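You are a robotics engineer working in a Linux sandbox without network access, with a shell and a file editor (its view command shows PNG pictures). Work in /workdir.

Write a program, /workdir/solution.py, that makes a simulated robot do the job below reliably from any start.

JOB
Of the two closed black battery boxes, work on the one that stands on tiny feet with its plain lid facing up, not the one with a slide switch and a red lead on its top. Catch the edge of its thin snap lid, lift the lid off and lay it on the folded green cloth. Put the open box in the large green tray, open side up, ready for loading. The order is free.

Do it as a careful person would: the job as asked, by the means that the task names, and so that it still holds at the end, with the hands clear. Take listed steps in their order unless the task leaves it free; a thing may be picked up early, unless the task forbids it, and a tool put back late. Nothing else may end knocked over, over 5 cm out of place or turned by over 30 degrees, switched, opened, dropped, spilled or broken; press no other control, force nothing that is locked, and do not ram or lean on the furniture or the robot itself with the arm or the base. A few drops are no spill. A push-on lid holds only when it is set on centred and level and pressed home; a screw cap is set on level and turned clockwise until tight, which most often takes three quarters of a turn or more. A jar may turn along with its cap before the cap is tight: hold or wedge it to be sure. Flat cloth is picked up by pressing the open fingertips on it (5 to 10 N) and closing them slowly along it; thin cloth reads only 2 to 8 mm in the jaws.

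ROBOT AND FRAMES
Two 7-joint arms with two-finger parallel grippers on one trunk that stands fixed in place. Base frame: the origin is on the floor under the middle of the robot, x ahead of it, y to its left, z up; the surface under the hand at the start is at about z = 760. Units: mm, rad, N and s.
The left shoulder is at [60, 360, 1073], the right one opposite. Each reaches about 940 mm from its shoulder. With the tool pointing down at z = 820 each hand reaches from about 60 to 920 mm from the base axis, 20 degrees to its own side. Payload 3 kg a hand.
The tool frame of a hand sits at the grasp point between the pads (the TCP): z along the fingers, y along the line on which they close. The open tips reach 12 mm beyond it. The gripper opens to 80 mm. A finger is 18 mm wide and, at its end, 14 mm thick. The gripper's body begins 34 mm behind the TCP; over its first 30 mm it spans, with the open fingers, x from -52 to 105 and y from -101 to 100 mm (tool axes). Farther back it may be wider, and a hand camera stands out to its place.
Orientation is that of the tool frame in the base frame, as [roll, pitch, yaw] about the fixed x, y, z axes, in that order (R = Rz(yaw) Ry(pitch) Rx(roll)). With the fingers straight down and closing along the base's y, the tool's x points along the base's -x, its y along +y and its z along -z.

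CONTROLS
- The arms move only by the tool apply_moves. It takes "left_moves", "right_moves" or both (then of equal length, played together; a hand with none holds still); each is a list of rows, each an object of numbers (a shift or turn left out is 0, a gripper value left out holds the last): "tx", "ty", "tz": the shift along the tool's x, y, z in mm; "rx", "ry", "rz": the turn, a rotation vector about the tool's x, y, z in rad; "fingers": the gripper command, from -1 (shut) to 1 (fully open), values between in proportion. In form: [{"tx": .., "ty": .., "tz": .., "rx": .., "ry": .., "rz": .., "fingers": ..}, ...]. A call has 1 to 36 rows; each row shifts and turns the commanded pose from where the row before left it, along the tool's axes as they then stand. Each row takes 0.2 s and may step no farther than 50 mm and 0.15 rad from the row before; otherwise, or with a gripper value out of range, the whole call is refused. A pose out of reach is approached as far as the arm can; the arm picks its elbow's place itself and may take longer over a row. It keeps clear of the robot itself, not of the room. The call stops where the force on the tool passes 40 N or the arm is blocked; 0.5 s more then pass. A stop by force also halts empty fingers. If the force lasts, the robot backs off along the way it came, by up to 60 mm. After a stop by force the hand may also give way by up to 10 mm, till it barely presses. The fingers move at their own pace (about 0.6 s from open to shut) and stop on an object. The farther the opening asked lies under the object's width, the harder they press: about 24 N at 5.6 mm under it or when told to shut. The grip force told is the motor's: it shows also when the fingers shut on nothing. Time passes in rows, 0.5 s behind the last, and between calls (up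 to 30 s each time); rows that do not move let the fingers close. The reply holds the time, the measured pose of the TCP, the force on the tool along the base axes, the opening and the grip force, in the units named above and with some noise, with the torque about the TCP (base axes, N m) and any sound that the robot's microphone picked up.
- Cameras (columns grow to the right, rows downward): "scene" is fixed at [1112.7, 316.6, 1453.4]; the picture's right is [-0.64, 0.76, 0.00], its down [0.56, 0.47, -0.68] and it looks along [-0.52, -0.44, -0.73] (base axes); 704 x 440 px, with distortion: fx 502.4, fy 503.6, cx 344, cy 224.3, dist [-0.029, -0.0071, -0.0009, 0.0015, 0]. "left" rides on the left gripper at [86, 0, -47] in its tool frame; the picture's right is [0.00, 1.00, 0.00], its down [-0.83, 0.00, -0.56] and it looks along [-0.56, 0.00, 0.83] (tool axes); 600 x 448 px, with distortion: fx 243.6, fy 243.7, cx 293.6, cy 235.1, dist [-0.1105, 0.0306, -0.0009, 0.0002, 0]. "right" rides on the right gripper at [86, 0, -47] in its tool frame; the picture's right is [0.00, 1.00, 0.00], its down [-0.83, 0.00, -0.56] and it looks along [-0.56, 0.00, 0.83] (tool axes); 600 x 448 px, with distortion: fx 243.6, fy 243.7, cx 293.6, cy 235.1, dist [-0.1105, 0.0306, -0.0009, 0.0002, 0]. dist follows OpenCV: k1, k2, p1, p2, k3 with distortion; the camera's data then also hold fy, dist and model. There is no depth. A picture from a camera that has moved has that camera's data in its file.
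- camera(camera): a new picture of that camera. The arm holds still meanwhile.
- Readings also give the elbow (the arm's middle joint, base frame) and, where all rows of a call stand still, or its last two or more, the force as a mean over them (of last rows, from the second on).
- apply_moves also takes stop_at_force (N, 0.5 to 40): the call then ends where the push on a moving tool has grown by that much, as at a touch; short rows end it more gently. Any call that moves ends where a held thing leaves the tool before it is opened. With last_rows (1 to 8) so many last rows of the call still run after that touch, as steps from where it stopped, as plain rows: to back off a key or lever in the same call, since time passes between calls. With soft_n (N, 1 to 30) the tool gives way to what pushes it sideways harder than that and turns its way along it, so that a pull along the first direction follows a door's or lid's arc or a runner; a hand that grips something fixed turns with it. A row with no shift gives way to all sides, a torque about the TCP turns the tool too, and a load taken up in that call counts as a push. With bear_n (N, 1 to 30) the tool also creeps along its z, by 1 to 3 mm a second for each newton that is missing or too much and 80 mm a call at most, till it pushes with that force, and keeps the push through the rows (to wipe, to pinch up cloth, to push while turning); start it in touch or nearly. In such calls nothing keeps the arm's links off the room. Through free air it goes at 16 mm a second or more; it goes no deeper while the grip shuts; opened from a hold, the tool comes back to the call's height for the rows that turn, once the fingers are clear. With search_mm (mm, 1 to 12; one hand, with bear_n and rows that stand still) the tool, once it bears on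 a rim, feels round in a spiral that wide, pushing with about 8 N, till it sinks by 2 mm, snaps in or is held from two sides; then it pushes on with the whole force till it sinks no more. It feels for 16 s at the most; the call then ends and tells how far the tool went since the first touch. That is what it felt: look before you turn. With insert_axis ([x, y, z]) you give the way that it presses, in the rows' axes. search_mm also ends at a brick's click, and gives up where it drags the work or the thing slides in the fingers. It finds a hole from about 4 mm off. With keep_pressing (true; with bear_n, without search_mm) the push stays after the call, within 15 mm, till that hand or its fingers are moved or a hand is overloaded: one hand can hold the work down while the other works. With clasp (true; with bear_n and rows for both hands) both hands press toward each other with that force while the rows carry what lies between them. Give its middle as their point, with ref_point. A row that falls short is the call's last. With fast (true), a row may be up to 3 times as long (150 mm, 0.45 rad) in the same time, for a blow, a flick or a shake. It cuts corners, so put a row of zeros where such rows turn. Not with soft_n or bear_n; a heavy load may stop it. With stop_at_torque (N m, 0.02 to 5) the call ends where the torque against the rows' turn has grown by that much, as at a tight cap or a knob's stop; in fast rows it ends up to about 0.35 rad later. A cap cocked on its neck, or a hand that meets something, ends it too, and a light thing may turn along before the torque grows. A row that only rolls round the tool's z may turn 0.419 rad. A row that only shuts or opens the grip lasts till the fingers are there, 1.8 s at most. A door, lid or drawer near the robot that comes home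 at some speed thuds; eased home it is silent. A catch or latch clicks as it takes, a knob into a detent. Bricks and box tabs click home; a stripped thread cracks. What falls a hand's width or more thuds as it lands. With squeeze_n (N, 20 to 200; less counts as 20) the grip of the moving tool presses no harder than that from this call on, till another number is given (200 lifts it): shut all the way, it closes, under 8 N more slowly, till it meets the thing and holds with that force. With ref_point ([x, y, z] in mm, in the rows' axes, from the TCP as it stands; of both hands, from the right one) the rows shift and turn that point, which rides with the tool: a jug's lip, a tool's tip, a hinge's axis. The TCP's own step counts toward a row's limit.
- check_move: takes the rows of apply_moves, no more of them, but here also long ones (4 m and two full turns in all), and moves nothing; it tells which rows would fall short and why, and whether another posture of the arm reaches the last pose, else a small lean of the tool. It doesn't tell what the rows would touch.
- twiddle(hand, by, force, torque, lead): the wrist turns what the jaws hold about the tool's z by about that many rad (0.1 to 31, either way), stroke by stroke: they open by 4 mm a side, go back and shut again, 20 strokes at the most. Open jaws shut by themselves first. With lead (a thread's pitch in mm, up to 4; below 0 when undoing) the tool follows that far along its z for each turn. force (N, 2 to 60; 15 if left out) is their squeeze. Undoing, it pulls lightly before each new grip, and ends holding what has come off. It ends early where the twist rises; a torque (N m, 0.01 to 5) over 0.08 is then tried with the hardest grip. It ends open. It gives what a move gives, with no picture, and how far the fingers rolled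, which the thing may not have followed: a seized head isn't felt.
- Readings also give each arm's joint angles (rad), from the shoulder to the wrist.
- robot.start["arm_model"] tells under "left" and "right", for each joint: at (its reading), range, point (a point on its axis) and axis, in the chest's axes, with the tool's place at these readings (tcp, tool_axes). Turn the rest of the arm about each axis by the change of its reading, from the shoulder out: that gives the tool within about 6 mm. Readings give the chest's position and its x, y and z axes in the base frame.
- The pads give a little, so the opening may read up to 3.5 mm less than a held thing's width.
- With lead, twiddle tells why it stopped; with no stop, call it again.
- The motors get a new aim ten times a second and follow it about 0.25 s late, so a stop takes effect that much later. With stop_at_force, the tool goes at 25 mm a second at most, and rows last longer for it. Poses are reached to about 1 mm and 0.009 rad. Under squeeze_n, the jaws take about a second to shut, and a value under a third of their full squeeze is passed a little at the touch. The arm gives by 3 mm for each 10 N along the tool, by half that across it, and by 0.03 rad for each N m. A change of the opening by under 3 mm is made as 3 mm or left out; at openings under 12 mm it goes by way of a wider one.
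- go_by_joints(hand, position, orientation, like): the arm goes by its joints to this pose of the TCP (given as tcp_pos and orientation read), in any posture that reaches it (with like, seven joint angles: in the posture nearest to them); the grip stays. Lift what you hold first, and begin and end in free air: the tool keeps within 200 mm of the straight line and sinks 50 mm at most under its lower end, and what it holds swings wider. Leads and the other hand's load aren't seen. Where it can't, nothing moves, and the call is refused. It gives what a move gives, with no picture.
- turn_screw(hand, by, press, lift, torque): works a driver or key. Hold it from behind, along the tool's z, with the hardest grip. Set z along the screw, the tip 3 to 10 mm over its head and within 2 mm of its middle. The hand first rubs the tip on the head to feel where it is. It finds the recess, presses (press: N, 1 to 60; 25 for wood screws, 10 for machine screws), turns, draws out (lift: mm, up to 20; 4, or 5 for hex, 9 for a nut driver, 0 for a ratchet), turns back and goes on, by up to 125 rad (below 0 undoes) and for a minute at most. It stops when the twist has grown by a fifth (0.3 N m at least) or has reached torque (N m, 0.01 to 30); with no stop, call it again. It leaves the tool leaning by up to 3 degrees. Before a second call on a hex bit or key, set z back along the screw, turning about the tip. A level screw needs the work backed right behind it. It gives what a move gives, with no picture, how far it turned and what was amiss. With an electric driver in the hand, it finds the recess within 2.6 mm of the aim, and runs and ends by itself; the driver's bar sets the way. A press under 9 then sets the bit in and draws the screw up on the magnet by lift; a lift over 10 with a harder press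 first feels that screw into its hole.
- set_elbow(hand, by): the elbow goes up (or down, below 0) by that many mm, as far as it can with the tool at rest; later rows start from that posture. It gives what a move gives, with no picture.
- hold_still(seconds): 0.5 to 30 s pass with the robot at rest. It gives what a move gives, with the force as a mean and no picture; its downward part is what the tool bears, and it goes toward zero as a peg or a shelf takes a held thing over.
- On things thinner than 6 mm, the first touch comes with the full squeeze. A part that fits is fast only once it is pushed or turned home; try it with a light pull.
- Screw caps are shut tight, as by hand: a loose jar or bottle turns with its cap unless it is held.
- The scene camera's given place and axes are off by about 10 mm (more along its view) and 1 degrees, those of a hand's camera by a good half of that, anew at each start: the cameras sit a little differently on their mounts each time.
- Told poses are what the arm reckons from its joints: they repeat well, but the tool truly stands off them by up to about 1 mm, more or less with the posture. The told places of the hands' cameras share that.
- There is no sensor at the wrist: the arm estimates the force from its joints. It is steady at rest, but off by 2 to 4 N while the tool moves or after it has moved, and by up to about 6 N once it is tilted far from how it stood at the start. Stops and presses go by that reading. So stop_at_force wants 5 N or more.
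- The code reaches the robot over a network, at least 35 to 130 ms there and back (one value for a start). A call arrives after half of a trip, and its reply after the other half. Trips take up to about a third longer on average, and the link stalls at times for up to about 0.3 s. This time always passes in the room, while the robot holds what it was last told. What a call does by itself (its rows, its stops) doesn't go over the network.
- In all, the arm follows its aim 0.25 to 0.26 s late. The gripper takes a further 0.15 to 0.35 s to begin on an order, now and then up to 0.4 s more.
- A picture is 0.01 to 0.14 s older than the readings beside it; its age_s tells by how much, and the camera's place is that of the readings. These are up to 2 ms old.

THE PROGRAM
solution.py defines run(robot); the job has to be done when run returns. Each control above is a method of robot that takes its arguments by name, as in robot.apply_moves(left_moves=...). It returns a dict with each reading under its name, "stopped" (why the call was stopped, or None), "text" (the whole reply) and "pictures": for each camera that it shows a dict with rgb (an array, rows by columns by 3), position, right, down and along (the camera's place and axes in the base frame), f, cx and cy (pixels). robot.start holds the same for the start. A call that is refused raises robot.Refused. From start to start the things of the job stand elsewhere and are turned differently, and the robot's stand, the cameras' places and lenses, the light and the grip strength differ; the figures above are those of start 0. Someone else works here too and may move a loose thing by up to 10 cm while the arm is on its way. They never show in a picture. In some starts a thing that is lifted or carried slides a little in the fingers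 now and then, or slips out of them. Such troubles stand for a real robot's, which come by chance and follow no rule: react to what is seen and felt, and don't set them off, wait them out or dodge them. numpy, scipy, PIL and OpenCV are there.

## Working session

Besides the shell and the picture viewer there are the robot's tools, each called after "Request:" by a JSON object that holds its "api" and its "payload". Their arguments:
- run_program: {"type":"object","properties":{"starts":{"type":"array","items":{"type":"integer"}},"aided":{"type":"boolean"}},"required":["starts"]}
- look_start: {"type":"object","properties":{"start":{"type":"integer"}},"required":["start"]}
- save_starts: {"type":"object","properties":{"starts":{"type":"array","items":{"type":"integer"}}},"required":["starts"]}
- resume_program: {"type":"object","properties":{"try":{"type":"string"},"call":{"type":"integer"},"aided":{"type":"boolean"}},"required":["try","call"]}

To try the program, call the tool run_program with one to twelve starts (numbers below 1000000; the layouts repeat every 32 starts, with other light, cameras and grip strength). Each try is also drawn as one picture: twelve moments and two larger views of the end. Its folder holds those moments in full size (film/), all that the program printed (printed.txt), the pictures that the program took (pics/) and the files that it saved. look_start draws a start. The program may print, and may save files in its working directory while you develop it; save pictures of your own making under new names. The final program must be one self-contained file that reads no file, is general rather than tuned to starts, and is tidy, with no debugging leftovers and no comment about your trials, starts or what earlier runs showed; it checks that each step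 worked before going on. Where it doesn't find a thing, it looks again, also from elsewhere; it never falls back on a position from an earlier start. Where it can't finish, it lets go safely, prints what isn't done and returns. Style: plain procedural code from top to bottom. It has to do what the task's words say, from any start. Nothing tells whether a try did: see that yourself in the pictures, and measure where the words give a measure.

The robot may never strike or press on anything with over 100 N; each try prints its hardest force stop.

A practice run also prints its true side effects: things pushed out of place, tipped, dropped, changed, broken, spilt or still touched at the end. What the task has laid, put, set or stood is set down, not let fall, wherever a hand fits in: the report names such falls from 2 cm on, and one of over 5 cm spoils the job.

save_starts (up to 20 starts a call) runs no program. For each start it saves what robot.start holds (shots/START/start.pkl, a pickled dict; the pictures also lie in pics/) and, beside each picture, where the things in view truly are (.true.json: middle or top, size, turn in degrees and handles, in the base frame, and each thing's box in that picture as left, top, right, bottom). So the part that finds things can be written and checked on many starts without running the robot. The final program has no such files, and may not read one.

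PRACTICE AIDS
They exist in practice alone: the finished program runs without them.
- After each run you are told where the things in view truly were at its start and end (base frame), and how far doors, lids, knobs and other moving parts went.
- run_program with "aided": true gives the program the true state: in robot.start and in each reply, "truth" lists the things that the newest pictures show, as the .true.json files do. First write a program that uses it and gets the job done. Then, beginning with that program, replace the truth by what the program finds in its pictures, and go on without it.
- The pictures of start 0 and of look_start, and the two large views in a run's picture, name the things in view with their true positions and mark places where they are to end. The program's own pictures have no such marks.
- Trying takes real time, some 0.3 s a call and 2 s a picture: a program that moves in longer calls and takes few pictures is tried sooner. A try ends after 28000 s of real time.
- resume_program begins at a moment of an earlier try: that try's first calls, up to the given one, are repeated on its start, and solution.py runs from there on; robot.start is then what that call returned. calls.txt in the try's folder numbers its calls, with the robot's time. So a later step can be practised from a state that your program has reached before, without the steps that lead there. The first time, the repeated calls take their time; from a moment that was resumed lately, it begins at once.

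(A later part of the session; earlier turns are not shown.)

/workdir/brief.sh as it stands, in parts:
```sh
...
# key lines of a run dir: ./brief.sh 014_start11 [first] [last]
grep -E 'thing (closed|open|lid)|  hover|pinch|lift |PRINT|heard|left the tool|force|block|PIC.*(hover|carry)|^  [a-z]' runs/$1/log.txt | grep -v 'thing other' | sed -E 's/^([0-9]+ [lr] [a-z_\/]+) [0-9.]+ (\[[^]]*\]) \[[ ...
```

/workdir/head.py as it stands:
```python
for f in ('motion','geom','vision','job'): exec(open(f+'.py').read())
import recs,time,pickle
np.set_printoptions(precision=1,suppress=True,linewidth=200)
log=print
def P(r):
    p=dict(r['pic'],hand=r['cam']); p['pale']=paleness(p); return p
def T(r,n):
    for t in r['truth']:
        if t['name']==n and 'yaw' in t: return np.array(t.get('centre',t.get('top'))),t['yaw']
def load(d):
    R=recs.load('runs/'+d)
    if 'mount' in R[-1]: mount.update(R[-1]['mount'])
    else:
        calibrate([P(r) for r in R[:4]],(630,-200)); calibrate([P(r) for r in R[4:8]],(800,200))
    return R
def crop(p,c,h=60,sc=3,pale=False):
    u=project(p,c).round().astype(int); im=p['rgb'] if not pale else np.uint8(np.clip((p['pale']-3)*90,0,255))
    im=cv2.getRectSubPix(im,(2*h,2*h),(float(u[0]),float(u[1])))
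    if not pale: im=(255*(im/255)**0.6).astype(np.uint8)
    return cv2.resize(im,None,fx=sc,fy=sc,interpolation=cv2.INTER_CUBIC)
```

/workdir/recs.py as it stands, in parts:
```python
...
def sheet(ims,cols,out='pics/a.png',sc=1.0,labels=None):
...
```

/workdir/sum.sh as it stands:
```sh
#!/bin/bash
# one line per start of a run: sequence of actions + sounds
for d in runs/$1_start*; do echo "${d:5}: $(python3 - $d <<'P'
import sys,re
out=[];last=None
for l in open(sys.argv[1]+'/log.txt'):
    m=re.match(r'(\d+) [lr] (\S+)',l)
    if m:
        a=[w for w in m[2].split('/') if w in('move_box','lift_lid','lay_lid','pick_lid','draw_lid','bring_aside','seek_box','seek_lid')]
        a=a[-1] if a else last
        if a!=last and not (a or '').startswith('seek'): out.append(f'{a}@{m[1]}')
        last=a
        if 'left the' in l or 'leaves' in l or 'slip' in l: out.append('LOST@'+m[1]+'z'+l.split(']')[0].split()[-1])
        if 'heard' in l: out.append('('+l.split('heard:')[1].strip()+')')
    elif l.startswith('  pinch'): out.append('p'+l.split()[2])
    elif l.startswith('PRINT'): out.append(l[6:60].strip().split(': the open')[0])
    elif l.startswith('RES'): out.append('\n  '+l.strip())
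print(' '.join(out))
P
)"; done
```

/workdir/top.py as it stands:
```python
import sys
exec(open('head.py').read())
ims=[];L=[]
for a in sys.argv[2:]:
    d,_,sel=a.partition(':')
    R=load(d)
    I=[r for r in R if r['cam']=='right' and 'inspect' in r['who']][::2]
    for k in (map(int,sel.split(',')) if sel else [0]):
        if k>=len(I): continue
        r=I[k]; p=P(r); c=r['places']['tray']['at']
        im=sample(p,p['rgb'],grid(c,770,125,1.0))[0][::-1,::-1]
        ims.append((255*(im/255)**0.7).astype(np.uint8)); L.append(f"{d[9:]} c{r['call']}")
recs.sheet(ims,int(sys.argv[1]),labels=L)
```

Request:
{"api": "run_program", "payload": {"starts": [36,37,38,39,40,41,42,43,44,46], "aided": true}}

```text
start 36: the program ran to its end; ended at 139 s after 88 calls; force stops 0; side effects: none; picture: runs/038_start36/film.png
truly, at the start (base frame, mm): footed battery box middle [764.0, 123.0, 770.0], turned -94.0 degrees; folded cleaning cloth middle [551.0, -387.0, 770.0], turned -177.0 degrees; kit tray top [551.0, -156.0, 762.0], turned 173.0 degrees; kit tray middle [551.0, -156.0, 774.0], turned 173.0 degrees; red button cap middle [773.0, -273.0, 773.0], slid to -0.0 (shut 0.0, open 0.0); push button middle [773.0, -273.0, 765.0], turned -78.0 degrees; green button cap middle [781.0, -293.0, 773.0], slid to -0.0 (shut 0.0, open 0.0); blue button cap middle [803.0, -278.0, 773.0], slid to -0.0 (shut 0.0, open 0.0); purple nine volt battery middle [647.0, 216.0, 769.0], turned -89.0 degrees; buttons tray middle [790.0, -300.0, 767.0], turned -90.0 degrees; push button middle [803.0, -278.0, 765.0], turned -115.0 degrees; alkaline battery middle [648.0, 239.0, 768.0], turned 3.0 degrees; red battery lead middle [665.0, 152.0, 771.0];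 black battery lead middle [667.0, 154.0, 770.0]; alkaline battery middle [648.0, 253.0, 768.0], turned 3.0 degrees; white button cap middle [798.0, -325.0, 773.0], slid to -0.0 (shut 0.0, open 0.0)
truly, at the end (base frame, mm): footed battery box middle [509.0, -147.0, 771.0], turned -115.0 degrees; folded cleaning cloth middle [551.0, -387.0, 770.0], turned -177.0 degrees; kit tray top [552.0, -156.0, 762.0], turned 173.0 degrees; propeller middle [458.0, -566.0, 804.0], turned to 0.0 degrees (shut 0.0, open 360.0); motor module middle [450.0, -560.0, 780.0], turned -90.0 degrees; lamp module middle [550.0, -560.0, 775.0], turned -90.0 degrees; footed battery box lid middle [550.0, -382.0, 781.0], turned -115.0 degrees; alkaline battery middle [648.0, 253.0, 768.0], turned 3.0 degrees; alkaline battery middle [648.0, 239.0, 768.0], turned 3.0 degrees; purple nine volt battery middle [647.0, 216.0, 769.0], turned -89.0 degrees; voltmeter module middle [650.0, -560.0, 771.0], turned -90.0 degrees; microphone board middle [697.0, 251.0, 766.0], turned -90.0 degrees; line sensor middle [732.0, 318.0, 765.0], turned -83.0 degrees; digit display middle [727.0, 251.0, 767.0], turned -93.0 degrees; traffic light board middle [731.0, 281.0, 767.0], turned -78.0 degrees; digit display middle [726.0, 234.0, 767.0], turned -89.0 degrees
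truly, parts that move: red button cap slides from 0 (shut) to 0 (open) mm: -0 at the start, -0 to -0 on the way, -0 at the end; green button cap slides from 0 (shut) to 0 (open) mm: -0 at the start, -0 to -0 on the way, -0 at the end; blue button cap slides from 0 (shut) to 0 (open) mm: -0 at the start, -0 to -0 on the way, -0 at the end; white button cap slides from 0 (shut) to 0 (open) mm: -0 at the start, -0 to -0 on the way, -0 at the end; propeller turns from 0 (shut) to 360 (open) degrees: 0 at the start, 0 to 0 on the way, 0 at the end; yellow button cap slides from 0 (shut) to 0 (open) mm: -0 at the start, -0 to -0 on the way, -0 at the end; flat battery box switch slides from -3 (shut) to 0 (open) mm: -0 at the start, -0 to -0 on the way, -0 at the end; gas sensor trimmer turns from -120 (shut) to 120 (open) degrees: -0 at the start, -0 to -0 on the way, -0 at the end
Done: the open box stands in the tray and its lid lies on the cloth.

start 37: the program ran to its end; ended at 144 s after 93 calls; force stops 0; side effects: none; picture: runs/038_start37/film.png
truly, at the start (base frame, mm): footed battery box middle [864.0, 123.0, 770.0], turned -94.0 degrees; folded cleaning cloth middle [704.0, -371.0, 770.0], turned -55.0 degrees; kit tray top [660.0, -160.0, 762.0], turned -171.0 degrees; purple nine volt battery middle [747.0, 216.0, 769.0], turned -89.0 degrees; alkaline battery middle [748.0, 239.0, 768.0], turned 3.0 degrees; red battery lead middle [765.0, 152.0, 771.0]; black battery lead middle [767.0, 154.0, 770.0]; alkaline battery middle [748.0, 253.0, 768.0], turned 3.0 degrees; barrel plug middle [750.0, 103.0, 766.0], turned 123.0 degrees; flat battery box middle [789.0, 177.0, 771.0], turned 86.0 degrees; red jumper wire middle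 [715.0, 312.0, 762.0]; nine volt holder middle [784.0, 125.0, 771.0], turned -99.0 degrees; red jumper wire middle [729.0, 314.0, 762.0]; kit tray middle [660.0, -160.0, 774.0], turned -171.0 degrees; gas sensor middle [820.0, 202.0, 769.0], turned -92.0 degrees; microphone board middle [797.0, 250.0, 766.0], turned -90.0 degrees
truly, at the end (base frame, mm): footed battery box middle [614.0, -166.0, 771.0], turned -96.0 degrees; folded cleaning cloth middle [704.0, -371.0, 770.0], turned -55.0 degrees; kit tray top [660.0, -161.0, 762.0], turned -171.0 degrees; propeller middle [558.0, -566.0, 804.0], turned to 0.0 degrees (shut 0.0, open 360.0); motor module middle [550.0, -560.0, 780.0], turned -90.0 degrees; lamp module middle [650.0, -560.0, 775.0], turned -90.0 degrees; red jumper wire middle [715.0, 312.0, 762.0]; black jumper wire middle [720.0, 353.0, 762.0]; red jumper wire middle [729.0, 314.0, 762.0]; orange jumper wire middle [736.0, 354.0, 762.0]; green jumper wire middle [742.0, 358.0, 762.0]; white jumper wire middle [748.0, 353.0, 762.0]; alkaline battery middle [748.0, 253.0, 768.0], turned 3.0 degrees; blue jumper wire middle [755.0, 358.0, 762.0]; alkaline battery middle [748.0, 239.0, 768.0], turned 3.0 degrees; yellow jumper wire middle [761.0, 348.0, 762.0]
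truly, parts that move: red button cap slides from 0 (shut) to 0 (open) mm: -0 at the start, -0 to -0 on the way, -0 at the end; green button cap slides from 0 (shut) to 0 (open) mm: -0 at the start, -0 to -0 on the way, -0 at the end; propeller turns from 0 (shut) to 360 (open) degrees: 0 at the start, 0 to 0 on the way, 0 at the end; yellow button cap slides from 0 (shut) to 0 (open) mm: -0 at the start, -0 to -0 on the way, -0 at the end; flat battery box switch slides from -3 (shut) to 0 (open) mm: -0 at the start, -0 to -0 on the way, -0 at the end; blue button cap slides from 0 (shut) to 0 (open) mm: -0 at the start, -0 to -0 on the way, -0 at the end; white button cap slides from 0 (shut) to 0 (open) mm: -0 at the start, -0 to -0 on the way, -0 at the end
Done: the open box stands in the tray and its lid lies on the cloth.

start 38: the program ran to its end; ended at 229 s after 164 calls; force stops 0; side effects: none; picture: runs/038_start38/film.png
truly, at the start (base frame, mm): footed battery box middle [864.0, 173.0, 770.0], turned -94.0 degrees; folded cleaning cloth middle [633.0, -305.0, 770.0], turned 68.0 degrees; kit tray top [709.0, -86.0, 762.0], turned 166.0 degrees; red jumper wire middle [715.0, 362.0, 762.0]; purple nine volt battery middle [747.0, 266.0, 769.0], turned -89.0 degrees; red jumper wire middle [729.0, 364.0, 762.0]; alkaline battery middle [748.0, 303.0, 768.0], turned 3.0 degrees; alkaline battery middle [748.0, 289.0, 768.0], turned 3.0 degrees; black jumper wire middle [720.0, 403.0, 762.0]; orange jumper wire middle [736.0, 404.0, 762.0]; green jumper wire middle [742.0, 408.0, 762.0]; white jumper wire middle [748.0, 403.0, 762.0]; red battery lead middle [765.0, 202.0, 771.0]; black battery lead middle [767.0,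 204.0, 770.0]; blue jumper wire middle [755.0, 408.0, 762.0]; yellow jumper wire middle [761.0, 398.0, 762.0]
truly, at the end (base frame, mm): footed battery box middle [665.0, -74.0, 771.0], turned -118.0 degrees; folded cleaning cloth middle [633.0, -305.0, 770.0], turned 68.0 degrees; kit tray top [710.0, -87.0, 762.0], turned 166.0 degrees; propeller middle [558.0, -516.0, 804.0], turned to 0.0 degrees (shut 0.0, open 360.0); motor module middle [550.0, -510.0, 780.0], turned -90.0 degrees; lamp module middle [650.0, -510.0, 775.0], turned -90.0 degrees; red jumper pin middle [702.0, 327.0, 763.0], turned 162.0 degrees; red jumper pin middle [716.0, 301.0, 763.0], turned -80.0 degrees; red jumper wire middle [715.0, 362.0, 762.0]; black jumper pin middle [730.0, 360.0, 763.0], turned -73.0 degrees; red jumper wire middle [729.0, 364.0, 762.0]; black jumper wire middle [720.0, 403.0, 762.0]; orange jumper pin middle [737.0, 356.0, 763.0], turned -91.0 degrees; alkaline battery middle [748.0, 303.0, 768.0], turned 3.0 degrees; green jumper pin middle [742.0, 362.0, 763.0], turned -82.0 degrees; alkaline battery middle [748.0, 289.0, 768.0], turned 3.0 degrees
truly, parts that move: red button cap slides from 0 (shut) to 0 (open) mm: -0 at the start, -0 to -0 on the way, -0 at the end; green button cap slides from 0 (shut) to 0 (open) mm: -0 at the start, -0 to -0 on the way, -0 at the end; blue button cap slides from 0 (shut) to 0 (open) mm: -0 at the start, -0 to -0 on the way, -0 at the end; white button cap slides from 0 (shut) to 0 (open) mm: -0 at the start, -0 to -0 on the way, -0 at the end; propeller turns from 0 (shut) to 360 (open) degrees: 0 at the start, 0 to 0 on the way, 0 at the end; yellow button cap slides from 0 (shut) to 0 (open) mm: -0 at the start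, -0 to -0 on the way, -0 at the end; flat battery box switch slides from -3 (shut) to 0 (open) mm: -0 at the start, -0 to -0 on the way, -0 at the end
Done: the open box stands in the tray and its lid lies on the cloth.

start 39: the program ran to its end; ended at 131 s after 79 calls; force stops 0; side effects: none; picture: runs/038_start39/film.png
truly, at the start (base frame, mm): footed battery box middle [814.0, 173.0, 770.0], turned -94.0 degrees; folded cleaning cloth middle [601.0, -346.0, 770.0], turned -113.0 degrees; kit tray top [583.0, -90.0, 763.0], turned -90.0 degrees; kit tray middle [583.0, -90.0, 775.0], turned -90.0 degrees; red button cap middle [823.0, -223.0, 773.0], slid to -0.0 (shut 0.0, open 0.0); green button cap middle [831.0, -243.0, 773.0], slid to -0.0 (shut 0.0, open 0.0); blue button cap middle [853.0, -228.0, 773.0], slid to -0.0 (shut 0.0, open 0.0); buttons tray middle [840.0, -250.0, 767.0], turned -90.0 degrees; white button cap middle [848.0, -275.0, 773.0], slid to -0.0 (shut 0.0, open 0.0); push button middle [848.0, -275.0, 765.0], turned -20.0 degrees; worn grey nine volt battery middle [871.0, -80.0, 768.0], turned -76.0 degrees; red jumper wire middle [665.0, 362.0, 762.0]; purple nine volt battery middle [697.0, 266.0, 769.0], turned -89.0 degrees; alkaline battery middle [698.0, 289.0, 768.0], turned 3.0 degrees; alkaline battery middle [698.0, 303.0, 768.0], turned 3.0 degrees; red jumper wire middle [679.0, 364.0, 762.0]
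truly, at the end (base frame, mm): footed battery box middle [582.0, -34.0, 772.0], turned 180.0 degrees; folded cleaning cloth middle [601.0, -346.0, 770.0], turned -113.0 degrees; kit tray top [583.0, -86.0, 763.0], turned -90.0 degrees; propeller middle [508.0, -516.0, 804.0], turned to 0.0 degrees (shut 0.0, open 360.0); motor module middle [500.0, -510.0, 780.0], turned -90.0 degrees; lamp module middle [600.0, -510.0, 775.0], turned -90.0 degrees; red jumper wire middle [665.0, 362.0, 762.0]; red jumper wire middle [679.0, 364.0, 762.0]; orange jumper pin middle [687.0, 356.0, 763.0], turned -91.0 degrees; alkaline battery middle [698.0, 303.0, 768.0], turned 3.0 degrees; alkaline battery middle [698.0, 289.0, 768.0], turned 3.0 degrees; green jumper pin middle [692.0, 362.0, 763.0], turned -82.0 degrees; purple nine volt battery middle [697.0, 266.0, 769.0], turned -89.0 degrees; white jumper pin middle [698.0, 356.0, 763.0], turned -79.0 degrees; footed battery box lid middle [603.0, -345.0, 781.0], turned 180.0 degrees; voltmeter module middle [700.0, -510.0, 771.0], turned -90.0 degrees
truly, parts that move: red button cap slides from 0 (shut) to 0 (open) mm: -0 at the start, -0 to -0 on the way, -0 at the end; green button cap slides from 0 (shut) to 0 (open) mm: -0 at the start, -0 to -0 on the way, -0 at the end; blue button cap slides from 0 (shut) to 0 (open) mm: -0 at the start, -0 to -0 on the way, -0 at the end; white button cap slides from 0 (shut) to 0 (open) mm: -0 at the start, -0 to -0 on the way, -0 at the end; propeller turns from 0 (shut) to 360 (open) degrees: 0 at the start, 0 to 0 on the way, 0 at the end; yellow button cap slides from 0 (shut) to 0 (open) mm: -0 at the start, -0 to -0 on the way, -0 at the end; flat battery box switch slides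 from -3 (shut) to 0 (open) mm: -0 at the start, -0 to -0 on the way, -0 at the end
Done: the open box stands in the tray and its lid lies on the cloth.

start 40: the program ran to its end; ended at 752 s after 475 calls; force stops 0; side effects: box a tipped; picture: runs/038_start40/film.png
truly, at the start (base frame, mm): footed battery box middle [764.0, 123.0, 770.0], turned -94.0 degrees; folded cleaning cloth middle [612.0, -357.0, 770.0], turned -75.0 degrees; kit tray top [563.0, -99.0, 763.0], turned 177.0 degrees; purple nine volt battery middle [647.0, 216.0, 769.0], turned -89.0 degrees; alkaline battery middle [648.0, 253.0, 768.0], turned 3.0 degrees; alkaline battery middle [648.0, 239.0, 768.0], turned 3.0 degrees; red jumper wire middle [615.0, 312.0, 762.0]; red jumper wire middle [629.0, 314.0, 762.0]; red button cap middle [773.0, -273.0, 773.0], slid to -0.0 (shut 0.0, open 0.0); green button cap middle [781.0, -293.0, 773.0], slid to -0.0 (shut 0.0, open 0.0); black jumper wire middle [620.0, 353.0, 762.0]; red battery lead middle [665.0, 152.0, 771.0]; black battery lead middle [667.0, 154.0, 770.0]; orange jumper wire middle [636.0, 354.0, 762.0]; white button cap middle [798.0, -325.0, 773.0], slid to -0.0 (shut 0.0, open 0.0); buttons tray middle [790.0, -300.0, 767.0], turned -90.0 degrees
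truly, at the end (base frame, mm): footed battery box middle [522.0, -87.0, 779.0], turned 87.0 degrees; folded cleaning cloth middle [612.0, -357.0, 770.0], turned -75.0 degrees; kit tray top [571.0, -95.0, 763.0], turned 177.0 degrees; propeller middle [458.0, -566.0, 804.0], turned to 0.0 degrees (shut 0.0, open 360.0); motor module middle [450.0, -560.0, 780.0], turned -90.0 degrees; lamp module middle [550.0, -560.0, 775.0], turned -90.0 degrees; red jumper wire middle [615.0, 312.0, 762.0]; red jumper pin middle [602.0, 277.0, 763.0], turned 162.0 degrees; black jumper pin middle [630.0, 310.0, 763.0], turned -73.0 degrees; red jumper wire middle [629.0, 314.0, 762.0]; orange jumper pin middle [637.0, 306.0, 763.0], turned -91.0 degrees; red jumper pin middle [616.0, 251.0, 763.0], turned -80.0 degrees; white jumper pin middle [648.0, 306.0, 763.0], turned -79.0 degrees; alkaline battery middle [648.0, 253.0, 768.0], turned 3.0 degrees; yellow jumper pin middle [659.0, 295.0, 763.0], turned -73.0 degrees; alkaline battery middle [648.0, 239.0, 768.0], turned 3.0 degrees
truly, parts that move: red button cap slides from 0 (shut) to 0 (open) mm: -0 at the start, -0 to -0 on the way, -0 at the end; green button cap slides from 0 (shut) to 0 (open) mm: -0 at the start, -0 to -0 on the way, -0 at the end; white button cap slides from 0 (shut) to 0 (open) mm: -0 at the start, -0 to -0 on the way, -0 at the end; blue button cap slides from 0 (shut) to 0 (open) mm: -0 at the start, -0 to -0 on the way, -0 at the end; propeller turns from 0 (shut) to 360 (open) degrees: 0 at the start, 0 to 0 on the way, 0 at the end; yellow button cap slides from 0 (shut) to 0 (open) mm: -0 at the start, -0 to -0 on the way, -0 at the end; flat battery box switch slides from -3 (shut) to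 0 (open) mm: -0 at the start, -0 to -0 on the way, -0 at the end
Not done: too many tries

start 41: the program ran to its end; ended at 194 s after 128 calls; force stops 0; side effects: none; picture: runs/038_start41/film.png
truly, at the start (base frame, mm): footed battery box middle [864.0, 173.0, 770.0], turned -94.0 degrees; folded cleaning cloth middle [689.0, -334.0, 770.0], turned -67.0 degrees; kit tray top [648.0, -88.0, 763.0], turned -154.0 degrees; kit tray middle [648.0, -88.0, 775.0], turned -154.0 degrees; red jumper pin middle [716.0, 301.0, 763.0], turned -80.0 degrees; red jumper wire middle [715.0, 362.0, 762.0]; red jumper wire middle [729.0, 364.0, 762.0]; alkaline battery middle [748.0, 303.0, 768.0], turned 3.0 degrees; purple nine volt battery middle [747.0, 266.0, 769.0], turned -89.0 degrees; alkaline battery middle [748.0, 289.0, 768.0], turned 3.0 degrees; black jumper wire middle [720.0, 403.0, 762.0]; orange jumper wire middle [736.0, 404.0, 762.0]; green jumper wire middle [742.0, 408.0, 762.0]; red button cap middle [873.0, -223.0, 773.0], slid to -0.0 (shut 0.0, open 0.0); white jumper wire middle [748.0, 403.0, 762.0]; propeller middle [558.0, -516.0, 804.0], turned to 0.0 degrees (shut 0.0, open 360.0)
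truly, at the end (base frame, mm): footed battery box middle [604.0, -105.0, 771.0], turned -88.0 degrees; folded cleaning cloth middle [689.0, -334.0, 770.0], turned -67.0 degrees; kit tray top [648.0, -88.0, 763.0], turned -154.0 degrees; propeller middle [558.0, -516.0, 804.0], turned to 0.0 degrees (shut 0.0, open 360.0); motor module middle [550.0, -510.0, 780.0], turned -90.0 degrees; lamp module middle [650.0, -510.0, 775.0], turned -90.0 degrees; red jumper pin middle [716.0, 301.0, 763.0], turned -80.0 degrees; alkaline battery middle [748.0, 303.0, 768.0], turned 3.0 degrees; alkaline battery middle [748.0, 289.0, 768.0], turned 3.0 degrees; purple nine volt battery middle [747.0, 266.0, 769.0], turned -89.0 degrees; footed battery box lid middle [688.0, -332.0, 781.0], turned -88.0 degrees; voltmeter module middle [750.0, -510.0, 771.0], turned -90.0 degrees; red battery lead middle [765.0, 202.0, 771.0]; black battery lead middle [767.0, 204.0, 770.0]; flat battery box lid middle [789.0, 227.0, 762.0], turned 86.0 degrees; barrel plug middle [750.0, 153.0, 766.0], turned 43.0 degrees
truly, parts that move: red button cap slides from 0 (shut) to 0 (open) mm: -0 at the start, -0 to -0 on the way, -0 at the end; propeller turns from 0 (shut) to 360 (open) degrees: 0 at the start, 0 to 0 on the way, 0 at the end; green button cap slides from 0 (shut) to 0 (open) mm: -0 at the start, -0 to -0 on the way, -0 at the end; blue button cap slides from 0 (shut) to 0 (open) mm: -0 at the start, -0 to -0 on the way, -0 at the end; white button cap slides from 0 (shut) to 0 (open) mm: -0 at the start, -0 to -0 on the way, -0 at the end; yellow button cap slides from 0 (shut) to 0 (open) mm: -0 at the start, -0 to -0 on the way, -0 at the end; flat battery box switch slides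 from -3 (shut) to 0 (open) mm: -0 at the start, -0 to -0 on the way, -0 at the end
Done: the open box stands in the tray and its lid lies on the cloth.

start 42: the program ran to its end; ended at 143 s after 92 calls; force stops 0; side effects: none; picture: runs/038_start42/film.png
truly, at the start (base frame, mm): footed battery box middle [864.0, 123.0, 770.0], turned -94.0 degrees; folded cleaning cloth middle [690.0, -407.0, 770.0], turned -75.0 degrees; kit tray top [674.0, -194.0, 762.0], turned -5.0 degrees; purple nine volt battery middle [747.0, 216.0, 769.0], turned -89.0 degrees; red jumper wire middle [715.0, 312.0, 762.0]; alkaline battery middle [748.0, 239.0, 768.0], turned 3.0 degrees; alkaline battery middle [748.0, 253.0, 768.0], turned 3.0 degrees; red jumper wire middle [729.0, 314.0, 762.0]; black jumper wire middle [720.0, 353.0, 762.0]; red battery lead middle [765.0, 152.0, 771.0]; black battery lead middle [767.0, 154.0, 770.0]; orange jumper wire middle [736.0, 354.0, 762.0]; barrel plug middle [750.0, 103.0, 766.0], turned 123.0 degrees; green jumper wire middle [742.0, 358.0, 762.0]; white jumper wire middle [748.0, 353.0, 762.0]; blue jumper wire middle [755.0, 358.0, 762.0]
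truly, at the end (base frame, mm): footed battery box middle [623.0, -186.0, 771.0], turned -103.0 degrees; folded cleaning cloth middle [690.0, -407.0, 770.0], turned -75.0 degrees; kit tray top [674.0, -194.0, 762.0], turned -5.0 degrees; propeller middle [558.0, -566.0, 804.0], turned to 0.0 degrees (shut 0.0, open 360.0); motor module middle [550.0, -560.0, 780.0], turned -90.0 degrees; lamp module middle [650.0, -560.0, 775.0], turned -90.0 degrees; footed battery box lid middle [687.0, -402.0, 781.0], turned -104.0 degrees; alkaline battery middle [748.0, 253.0, 768.0], turned 3.0 degrees; alkaline battery middle [748.0, 239.0, 768.0], turned 3.0 degrees; purple nine volt battery middle [747.0, 216.0, 769.0], turned -89.0 degrees; voltmeter module middle [750.0, -560.0, 771.0], turned -90.0 degrees; microphone board middle [797.0, 250.0, 766.0], turned -90.0 degrees; red battery lead middle [765.0, 152.0, 771.0]; black battery lead middle [767.0, 154.0, 770.0]; red probe lead middle [749.0, 529.0, 766.0]; line sensor middle [832.0, 318.0, 765.0], turned -83.0 degrees
truly, parts that move: red button cap slides from 0 (shut) to 0 (open) mm: -0 at the start, -0 to -0 on the way, -0 at the end; green button cap slides from 0 (shut) to 0 (open) mm: -0 at the start, -0 to -0 on the way, -0 at the end; propeller turns from 0 (shut) to 360 (open) degrees: 0 at the start, 0 to 0 on the way, 0 at the end; yellow button cap slides from 0 (shut) to 0 (open) mm: -0 at the start, -0 to -0 on the way, -0 at the end; flat battery box switch slides from -3 (shut) to 0 (open) mm: -0 at the start, -0 to -0 on the way, -0 at the end; blue button cap slides from 0 (shut) to 0 (open) mm: -0 at the start, -0 to -0 on the way, -0 at the end; white button cap slides from 0 (shut) to 0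 (open) mm: -0 at the start, -0 to -0 on the way, -0 at the end
Done: the open box stands in the tray and its lid lies on the cloth.

start 43: the program ran to its end; ended at 162 s after 97 calls; force stops 0; side effects: none; picture: runs/038_start43/film.png
truly, at the start (base frame, mm): footed battery box middle [864.0, 123.0, 770.0], turned -94.0 degrees; folded cleaning cloth middle [695.0, -375.0, 770.0], turned -60.0 degrees; kit tray top [667.0, -133.0, 762.0], turned -36.0 degrees; kit tray middle [667.0, -133.0, 774.0], turned -36.0 degrees; propeller middle [558.0, -566.0, 804.0], turned to 0.0 degrees (shut 0.0, open 360.0); motor module middle [550.0, -560.0, 780.0], turned -90.0 degrees; lamp module middle [650.0, -560.0, 775.0], turned -90.0 degrees; purple nine volt battery middle [747.0, 216.0, 769.0], turned -89.0 degrees; alkaline battery middle [748.0, 239.0, 768.0], turned 3.0 degrees; alkaline battery middle [748.0, 253.0, 768.0], turned 3.0 degrees; red button cap middle [873.0, -273.0, 773.0], slid to -0.0 (shut 0.0, open 0.0); red battery lead middle [765.0, 152.0, 771.0]; black battery lead middle [767.0, 154.0, 770.0]; green button cap middle [881.0, -293.0, 773.0], slid to -0.0 (shut 0.0, open 0.0); red jumper wire middle [715.0, 312.0, 762.0]; push button middle [873.0, -273.0, 765.0], turned -78.0 degrees
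truly, at the end (base frame, mm): footed battery box middle [632.0, -101.0, 771.0], turned -142.0 degrees; folded cleaning cloth middle [695.0, -375.0, 770.0], turned -60.0 degrees; kit tray top [668.0, -133.0, 762.0], turned -36.0 degrees; propeller middle [558.0, -566.0, 804.0], turned to 0.0 degrees (shut 0.0, open 360.0); motor module middle [550.0, -560.0, 780.0], turned -90.0 degrees; lamp module middle [650.0, -560.0, 775.0], turned -90.0 degrees; alkaline battery middle [748.0, 253.0, 768.0], turned 3.0 degrees; footed battery box lid middle [700.0, -379.0, 781.0], turned -148.0 degrees; alkaline battery middle [748.0, 239.0, 768.0], turned 3.0 degrees; purple nine volt battery middle [747.0, 216.0, 769.0], turned -89.0 degrees; voltmeter module middle [750.0, -560.0, 771.0], turned -90.0 degrees; microphone board middle [797.0, 251.0, 766.0], turned -90.0 degrees; red battery lead middle [765.0, 152.0, 771.0]; black battery lead middle [767.0, 154.0, 770.0]; red probe lead middle [749.0, 529.0, 766.0]; line sensor middle [832.0, 318.0, 765.0], turned -83.0 degrees
truly, parts that move: propeller turns from 0 (shut) to 360 (open) degrees: 0 at the start, 0 to 0 on the way, 0 at the end; red button cap slides from 0 (shut) to 0 (open) mm: -0 at the start, -0 to -0 on the way, -0 at the end; green button cap slides from 0 (shut) to 0 (open) mm: -0 at the start, -0 to -0 on the way, -0 at the end; blue button cap slides from 0 (shut) to 0 (open) mm: -0 at the start, -0 to -0 on the way, -0 at the end; yellow button cap slides from 0 (shut) to 0 (open) mm: -0 at the start, -0 to -0 on the way, -0 at the end; flat battery box switch slides from -3 (shut) to 0 (open) mm: -0 at the start, -0 to -0 on the way, -0 at the end; white button cap slides from 0 (shut) to 0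 (open) mm: -0 at the start, -0 to -0 on the way, -0 at the end
Done: the open box stands in the tray and its lid lies on the cloth.

start 44: the program ran to its end; ended at 133 s after 79 calls; force stops 0; side effects: none; picture: runs/038_start44/film.png
truly, at the start (base frame, mm): footed battery box middle [814.0, 123.0, 770.0], turned -94.0 degrees; folded cleaning cloth middle [643.0, -370.0, 770.0], turned 65.0 degrees; kit tray top [625.0, -153.0, 762.0], turned -6.0 degrees; kit tray middle [625.0, -153.0, 774.0], turned -6.0 degrees; propeller middle [508.0, -566.0, 804.0], turned to 0.0 degrees (shut 0.0, open 360.0); motor module middle [500.0, -560.0, 780.0], turned -90.0 degrees; pliers middle [643.0, 758.0, 768.0], turned -85.0 degrees; lamp module middle [600.0, -560.0, 775.0], turned -90.0 degrees; black probe lead middle [699.0, 590.0, 766.0]; red probe lead middle [699.0, 529.0, 766.0]; red button cap middle [823.0, -273.0, 773.0], slid to -0.0 (shut 0.0, open 0.0); green button cap middle [831.0, -293.0, 773.0], slid to -0.0 (shut 0.0, open 0.0); buttons tray middle [840.0, -300.0, 767.0], turned -90.0 degrees; voltmeter module middle [700.0, -560.0, 771.0], turned -90.0 degrees; blue button cap middle [853.0, -278.0, 773.0], slid to -0.0 (shut 0.0, open 0.0); white button cap middle [848.0, -325.0, 773.0], slid to -0.0 (shut 0.0, open 0.0)
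truly, at the end (base frame, mm): footed battery box middle [580.0, -142.0, 771.0], turned -111.0 degrees; folded cleaning cloth middle [643.0, -370.0, 770.0], turned 65.0 degrees; kit tray top [625.0, -153.0, 762.0], turned -6.0 degrees; propeller middle [508.0, -566.0, 804.0], turned to 0.0 degrees (shut 0.0, open 360.0); motor module middle [500.0, -560.0, 780.0], turned -90.0 degrees; lamp module middle [600.0, -560.0, 775.0], turned -90.0 degrees; red jumper wire middle [665.0, 312.0, 762.0]; red jumper pin middle [652.0, 277.0, 763.0], turned 162.0 degrees; black jumper wire middle [670.0, 353.0, 762.0]; red jumper wire middle [679.0, 314.0, 762.0]; red jumper pin middle [666.0, 251.0, 763.0], turned -80.0 degrees; orange jumper wire middle [686.0, 354.0, 762.0]; green jumper wire middle [692.0, 358.0, 762.0]; white jumper wire middle [698.0, 353.0, 762.0]; alkaline battery middle [698.0, 253.0, 768.0], turned 3.0 degrees; blue jumper wire middle [705.0, 358.0, 762.0]
truly, parts that move: propeller turns from 0 (shut) to 360 (open) degrees: 0 at the start, 0 to 0 on the way, 0 at the end; red button cap slides from 0 (shut) to 0 (open) mm: -0 at the start, -0 to -0 on the way, -0 at the end; green button cap slides from 0 (shut) to 0 (open) mm: -0 at the start, -0 to -0 on the way, -0 at the end; blue button cap slides from 0 (shut) to 0 (open) mm: -0 at the start, -0 to -0 on the way, -0 at the end; white button cap slides from 0 (shut) to 0 (open) mm: -0 at the start, -0 to -0 on the way, -0 at the end; yellow button cap slides from 0 (shut) to 0 (open) mm: -0 at the start, -0 to -0 on the way, -0 at the end; flat battery box switch slides from -3 (shut) to 0 (open) mm: -0 at the start, -0 to -0 on the way, -0 at the end
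Done: the open box stands in the tray and its lid lies on the cloth.

start 46: the program ran to its end; ended at 236 s after 140 calls; force stops 0; side effects: none; picture: runs/038_start46/film.png
truly, at the start (base frame, mm): footed battery box middle [814.0, 123.0, 770.0], turned -94.0 degrees; folded cleaning cloth middle [657.0, -409.0, 770.0], turned -64.0 degrees; kit tray top [616.0, -150.0, 763.0], turned -81.0 degrees; red jumper wire middle [665.0, 312.0, 762.0]; alkaline battery middle [698.0, 253.0, 768.0], turned 3.0 degrees; alkaline battery middle [698.0, 239.0, 768.0], turned 3.0 degrees; purple nine volt battery middle [697.0, 216.0, 769.0], turned -89.0 degrees; red jumper wire middle [679.0, 314.0, 762.0]; black jumper wire middle [670.0, 353.0, 762.0]; orange jumper wire middle [686.0, 354.0, 762.0]; green jumper wire middle [692.0, 358.0, 762.0]; white jumper wire middle [698.0, 353.0, 762.0]; yellow jumper wire middle [711.0, 348.0, 762.0]; blue jumper wire middle [705.0, 358.0, 762.0]; red battery lead middle [715.0, 152.0, 771.0]; black battery lead middle [717.0, 154.0, 770.0]
truly, at the end (base frame, mm): footed battery box middle [615.0, -101.0, 771.0], turned 178.0 degrees; folded cleaning cloth middle [658.0, -410.0, 770.0], turned -65.0 degrees; kit tray top [616.0, -150.0, 763.0], turned -80.0 degrees; propeller middle [508.0, -566.0, 804.0], turned to 0.0 degrees (shut 0.0, open 360.0); motor module middle [500.0, -560.0, 780.0], turned -90.0 degrees; lamp module middle [600.0, -560.0, 775.0], turned -90.0 degrees; red jumper wire middle [665.0, 312.0, 762.0]; red jumper wire middle [679.0, 314.0, 762.0]; footed battery box lid middle [662.0, -420.0, 781.0], turned -163.0 degrees; alkaline battery middle [698.0,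 253.0, 768.0], turned 3.0 degrees; alkaline battery middle [698.0, 239.0, 768.0], turned 3.0 degrees; purple nine volt battery middle [697.0, 216.0, 769.0], turned -89.0 degrees; voltmeter module middle [700.0, -560.0, 771.0], turned -90.0 degrees; microphone board middle [747.0, 251.0, 766.0], turned -90.0 degrees; line sensor middle [782.0, 318.0, 765.0], turned -83.0 degrees; red battery lead middle [715.0, 152.0, 771.0]
truly, parts that move: propeller turns from 0 (shut) to 360 (open) degrees: 0 at the start, 0 to 0 on the way, 0 at the end; yellow button cap slides from 0 (shut) to 0 (open) mm: -0 at the start, -0 to -0 on the way, -0 at the end; flat battery box switch slides from -3 (shut) to 0 (open) mm: -0 at the start, -0 to -0 on the way, -0 at the end; gas sensor trimmer turns from -120 (shut) to 120 (open) degrees: -0 at the start, -0 to -0 on the way, -0 at the end; red button cap slides from 0 (shut) to 0 (open) mm: -0 at the start, -0 to -0 on the way, -0 at the end; green button cap slides from 0 (shut) to 0 (open) mm: -0 at the start, -0 to -0 on the way, -0 at the end; blue button cap slides from 0 (shut) to 0 (open) mm: -0 at the start, -0 to -0 on the way, -0 at the end; white button cap slides from 0 (shut) to 0 (open) mm: -0 at the start, -0 to -0 on the way, -0 at the end
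Done: the open box stands in the tray and its lid lies on the cloth.
```

```bash
cd /workdir; ./sum.sh 038 | cut -c1-700; python3 top.py 5 038_start36:0 038_start37:0 038_start38:0 038_start39:0 038_start40:0 038_start41:0 038_start42:0 038_start43:0 038_start44:0 038_start46:0
```

```text
038_start36: move_box@22 lift_lid@45 (pop) p2.1 lay_lid@69 Done
038_start37: move_box@22 lift_lid@45 p2.1 (pop) p1.9 lay_lid@74 Done
038_start38: move_box@22 (pop) lift_lid@45 (snap) p2.1 p1.9 p2.3 p1.6 p2.7 p3.1 p1.2 p2.0 (pop) p3.4 LOST@124z816.5 lift_lid@132 p1.3 lay_lid@145 Done
038_start39: move_box@22 (pop) (snap) lift_lid@46 (pop) p2.1 lay_lid@60 Done
038_start40: move_box@22 lift_lid@45 p2.1 p1.9 move_box@74 move_box@88 move_box@96 move_box@104 move_box@126 move_box@134 move_box@156 move_box@178 move_box@200 move_box@222 move_box@244 move_box@266 move_box@288 move_box@310 move_box@332 move_box@354 move_box@376 move_box@398 move_box@420 move_box@428 move_box@450 move_box@458 Not done: too many tries
038_start41: move_box@22 (pop) (snap) lift_lid@45 p2.1 p1.9 p2.3 p1.6 p2.7 p3.1 p1.2 (pop) p2.0 lay_lid@109 Done
038_start42: move_box@22 (pop) (snap) lift_lid@45 p2.1 (pop) p1.9 lay_lid@73 Done
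038_start43: move_box@22 (pop) (snap) lift_lid@45 (pop) p2.1 lay_lid@58 LOST@58z828.8 pick_lid@72 lay_lid@77 Done
038_start44: move_box@22 (pop) (snap) lift_lid@45 (pop) p2.1 lay_lid@60 Done
038_start46: move_box@22 LOST@28z822.0 move_box@34 lift_lid@57 (pop) p2.1 lay_lid@77 LOST@77z830.3 pick_lid@91 LOST@95z793.6 draw_lid@96 pick_lid@115 lay_lid@120 Done
```

View /workdir/pics/a.png

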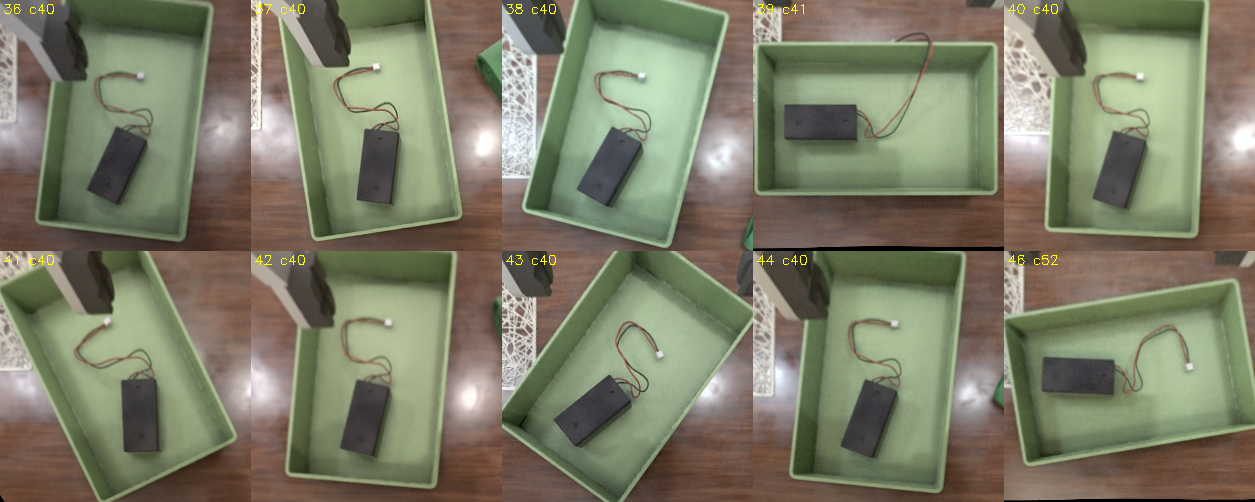

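```bash
cd /workdir; sed -n '/^45 /,/^88 /p' runs/038_start40/log.txt | sed -E 's/the force on the tool changed by as much as/TOUCH/; s/, /,/g; s/seek_box\/sightings\///' | cut -c1-170
```

```text
45 r lift_lid/hover/travel 78.4 [515.6,-88.6,848.2] [-3.136,0.004,2.838] [1.0,0.3,0.6] g 42.1 0.0 
46 PIC 15 r lift_lid/hover ('box',[516,-90,771],-107,1) ('box lid',[516,-90,781],-107,1)
  hover [516.1 -89.3 779.6] [162.8  -0.7  -1. ] 0.97
47 r lift_lid/feel_top 80.4 [516.4,-89.7,800.3] [3.138,-0.005,2.838] [0.9,-0.5,2.0] g 15.1 0.1 
48 r lift_lid/feel_top 84.0 [516.7,-89.9,794.2] [3.136,-0.005,2.838] [1.5,-0.1,2.9] g 15.1 0.1  TOUCH 
49 r lift_lid/feel_top 86.2 [517.2,-89.1,793.7] [3.136,0.005,2.845] [1.1,-1.4,12.6] g 15.1 0.0 
50 r lift_lid/feel_top 88.4 [516.1,-89.1,794.0] [3.138,0.004,2.845] [2.3,-0.7,4.4] g 15.1 0.4 
51 r lift_lid 89.6 [516.7,-89.8,799.8] [-3.138,-0.009,2.836] [2.0,0.5,0.5] g 15.1 0.1 
52 r lift_lid/fingers 90.8 [516.7,-89.8,799.8] [-3.138,-0.009,2.836] [1.9,0.4,0.3] g 42.1 0.0 
53 r lift_lid/settle 92.4 [515.8,-89.2,791.8] [3.14,0.002,2.845] [1.1,0.7,1.9] g 42.1 0.0 
54 r lift_lid/fingers 94.1 [515.9,-89.2,791.9] [3.14,0.002,2.847] [1.3,0.7,2.2] g 32.2 23.2 
  pinch 794.0 2.1 2.2 2.1 32.2 False
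55 r lift_lid/fingers 95.3 [515.8,-89.2,791.9] [3.14,0.002,2.845] [1.2,0.7,1.9] g 42.4 0.0 
56 r lift_lid/settle 96.5 [515.9,-89.2,791.9] [3.14,0.002,2.845] [1.3,0.6,2.0] g 42.4 0.1 
57 r lift_lid/settle 97.7 [515.9,-89.1,791.9] [-3.137,0.0,2.838] [0.7,0.2,1.8] g 42.4 0.2 
58 r lift_lid/settle 98.9 [515.9,-89.1,792.0] [-3.136,0.0,2.836] [0.9,0.2,1.8] g 42.4 0.1 
59 r lift_lid/fingers 104.5 [516.0,-89.5,791.8] [3.138,0.002,2.837] [1.2,1.0,0.7] g 18.2 23.0 
  pinch 794.0 1.9 2.0 2.2 18.2 False
60 r lift_lid/let_go/fingers 105.7 [516.0,-89.5,791.8] [3.138,0.002,2.837] [1.0,0.9,1.0] g 28.3 0.1 
61 r lift_lid/let_go/rise 107.3 [516.0,-89.1,835.6] [3.138,0.002,2.837] [0.5,2.2,1.4] g 28.3 0.1 
62 r inspect/travel 109.1 [549.8,-144.0,875.0] [-3.14,-0.175,-3.141] [1.2,-0.1,-0.2] g 28.3 0.1 
63 PIC 16 r inspect ('box',[545,-97,779],87,91) ('box lid',[542,-106,779],87,91)
64 r inspect/travel 110.9 [548.4,-34.4,873.7] [-3.14,-0.175,-3.141] [0.2,0.4,1.6] g 28.3 0.1 
65 PIC 17 r inspect ('box',[545,-97,779],87,91) ('box lid',[542,-106,779],87,91)
66 r travel 114.0 [527.7,-89.0,959.4] [-3.14,-0.175,-3.141] [1.7,-0.1,1.1] g 28.3 0.0 
67 PIC 18 r seek_box/sightings ('box',[545,-97,779],87,91) ('box lid',[542,-106,779],87,91)
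68 r inspect/travel 115.9 [577.9,-154.1,874.0] [-3.14,-0.175,-3.141] [0.7,0.3,0.0] g 28.3 0.1 
69 PIC 19 r inspect ('box',[545,-97,779],87,91) ('box lid',[542,-106,779],87,91)
70 r inspect/travel 117.6 [577.0,-43.1,874.5] [-3.14,-0.175,-3.141] [1.3,-1.4,1.8] g 28.3 0.1 
71 PIC 20 r inspect ('box',[545,-97,779],87,91) ('box lid',[542,-106,779],87,91)
  thing [ 543.9 -100.5  783.3] [164.3  -0.3 -41.6] 0.64 0.03 0.01
72 r view/travel 120.3 [575.1,-99.7,959.2] [-3.14,-0.175,-3.141] [1.4,0.3,0.4] g 28.3 0.1 
73 PIC 21 r view ('box',[545,-97,779],87,91) ('box lid',[542,-106,779],87,91)
74 r move_box/hover/travel 122.3 [545.7,-93.4,852.1] [3.133,0.002,2.866] [1.3,-0.8,0.9] g 56.4 0.1 
75 PIC 22 r move_box/hover ('box',[545,-97,779],87,91) ('box lid',[542,-106,779],87,91)
  hover [ 545.6 -101.   783.3] [165.8  -0.3 -41.6] 0.38
76 r inspect/travel 124.3 [577.0,-155.8,874.4] [-3.14,-0.169,3.14] [1.1,0.7,1.6] g 56.4 0.0 
77 PIC 23 r inspect ('box',[545,-97,779],87,91) ('box lid',[542,-106,779],87,91)
78 r inspect/travel 126.1 [576.6,-45.3,874.3] [-3.142,-0.18,3.139] [0.7,-0.5,-0.2] g 56.4 0.1 
79 PIC 24 r inspect ('box',[545,-97,779],87,91) ('box lid',[542,-106,779],87,91)
  thing [ 543.7 -101.1  781.9] [163.7  -2.  -41.6] 0.63 0.04 0.01
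80 r travel 128.9 [556.1,-100.5,959.5] [-3.14,-0.176,-3.135] [0.9,-1.0,1.4] g 56.4 0.0 
81 PIC 25 r seek_box/sightings ('box',[545,-97,779],87,91) ('box lid',[542,-106,779],87,91)
82 r inspect/travel 131.0 [580.6,-153.6,873.9] [-3.14,-0.177,3.14] [0.2,-0.4,-0.2] g 56.4 0.2 
83 PIC 26 r inspect ('box',[545,-97,779],87,91) ('box lid',[542,-106,779],87,91)
84 r inspect/travel 132.7 [580.9,-43.3,874.4] [3.138,-0.171,3.14] [0.2,-2.0,0.6] g 56.4 0.0 
85 PIC 27 r inspect ('box',[545,-97,779],87,91) ('box lid',[542,-106,779],87,91)
  thing [544.5 -95.  777. ] [164.1   0.4   8.7] 0.62 0.05 0.1
86 r view/travel 135.8 [574.4,-98.7,959.4] [-3.14,-0.173,3.14] [-0.1,-0.2,0.9] g 56.4 0.0 
87 PIC 28 r view ('box',[545,-97,779],87,91) ('box lid',[542,-106,779],87,91)
88 r move_box/hover/travel 137.7 [544.5,-96.2,843.4] [-3.14,-0.005,2.869] [1.9,-0.7,1.3] g 45.2 0.0 
```

```bash
cd /workdir; sed -n '55,62p' runs/038_start40/calls.txt | cut -c1-300; python3 - <<'P'
exec(open('head.py').read())
R=load('038_start40')
ims=[];L=[]
for k in (15,16,17,22):
    r=R[k]; p=P(r); c=np.array([530,-95,775.])
    ims.append(crop(p,c,100,2)); L.append(f"c{r['call']}")
recs.sheet(ims,4,labels=L)
P
grep -h 'lift_lid/fingers' runs/0[23][0-9]_start*/log.txt | wc -l; python3 - <<'P'
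import glob,re
out=[]
for f in sorted(glob.glob('/workdir/runs/0[2-3]*/log.txt')):
    t0=None
    for l in open(f):
        m=re.match(r'(\d+) [lr] (\S+) ([\d.]+)',l)
        if m:
            t=float(m[3])
            if t0 and m[2].endswith('fingers') and t-t0>3.6: out.append((f[14:-8],m[1],m[2],round(t-t0,1),l.split(' g ')[1].strip()))
            t0=t
print(len(out)); [print(o) for o in out[:30]]
P
```

```text
55 95.3 s apply_moves
56 96.5 s apply_moves
57 97.7 s apply_moves
58 98.9 s apply_moves
59 104.5 s apply_moves
60 105.7 s apply_moves
61 107.3 s apply_moves
62 109.1 s apply_moves
398
17
('038_start40', '59', 'lift_lid/fingers', 5.6, '18.2 23.0')
('038_start40', '108', 'move_box/fingers', 5.6, '16.9 23.0')
('038_start40', '138', 'move_box/fingers', 5.6, '16.9 23.2')
('038_start40', '160', 'move_box/fingers', 5.6, '16.9 23.3')
('038_start40', '182', 'move_box/fingers', 5.6, '16.9 23.0')
('038_start40', '204', 'move_box/fingers', 5.6, '16.9 22.8')
('038_start40', '226', 'move_box/fingers', 5.6, '16.9 23.1')
('038_start40', '248', 'move_box/fingers', 5.6, '16.9 22.6')
('038_start40', '270', 'move_box/fingers', 5.6, '16.9 23.7')
('038_start40', '292', 'move_box/fingers', 5.6, '16.9 23.1')
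('038_start40', '314', 'move_box/fingers', 5.5, '16.9 22.8')
('038_start40', '336', 'move_box/fingers', 5.6, '16.9 23.4')
('038_start40', '358', 'move_box/fingers', 5.6, '16.9 22.3')
('038_start40', '380', 'move_box/fingers', 5.6, '16.9 22.2')
('038_start40', '402', 'move_box/fingers', 5.6, '16.9 23.2')
('038_start40', '432', 'move_box/fingers', 5.6, '16.9 23.2')
('038_start40', '462', 'move_box/fingers', 5.6, '16.9 22.7')
```

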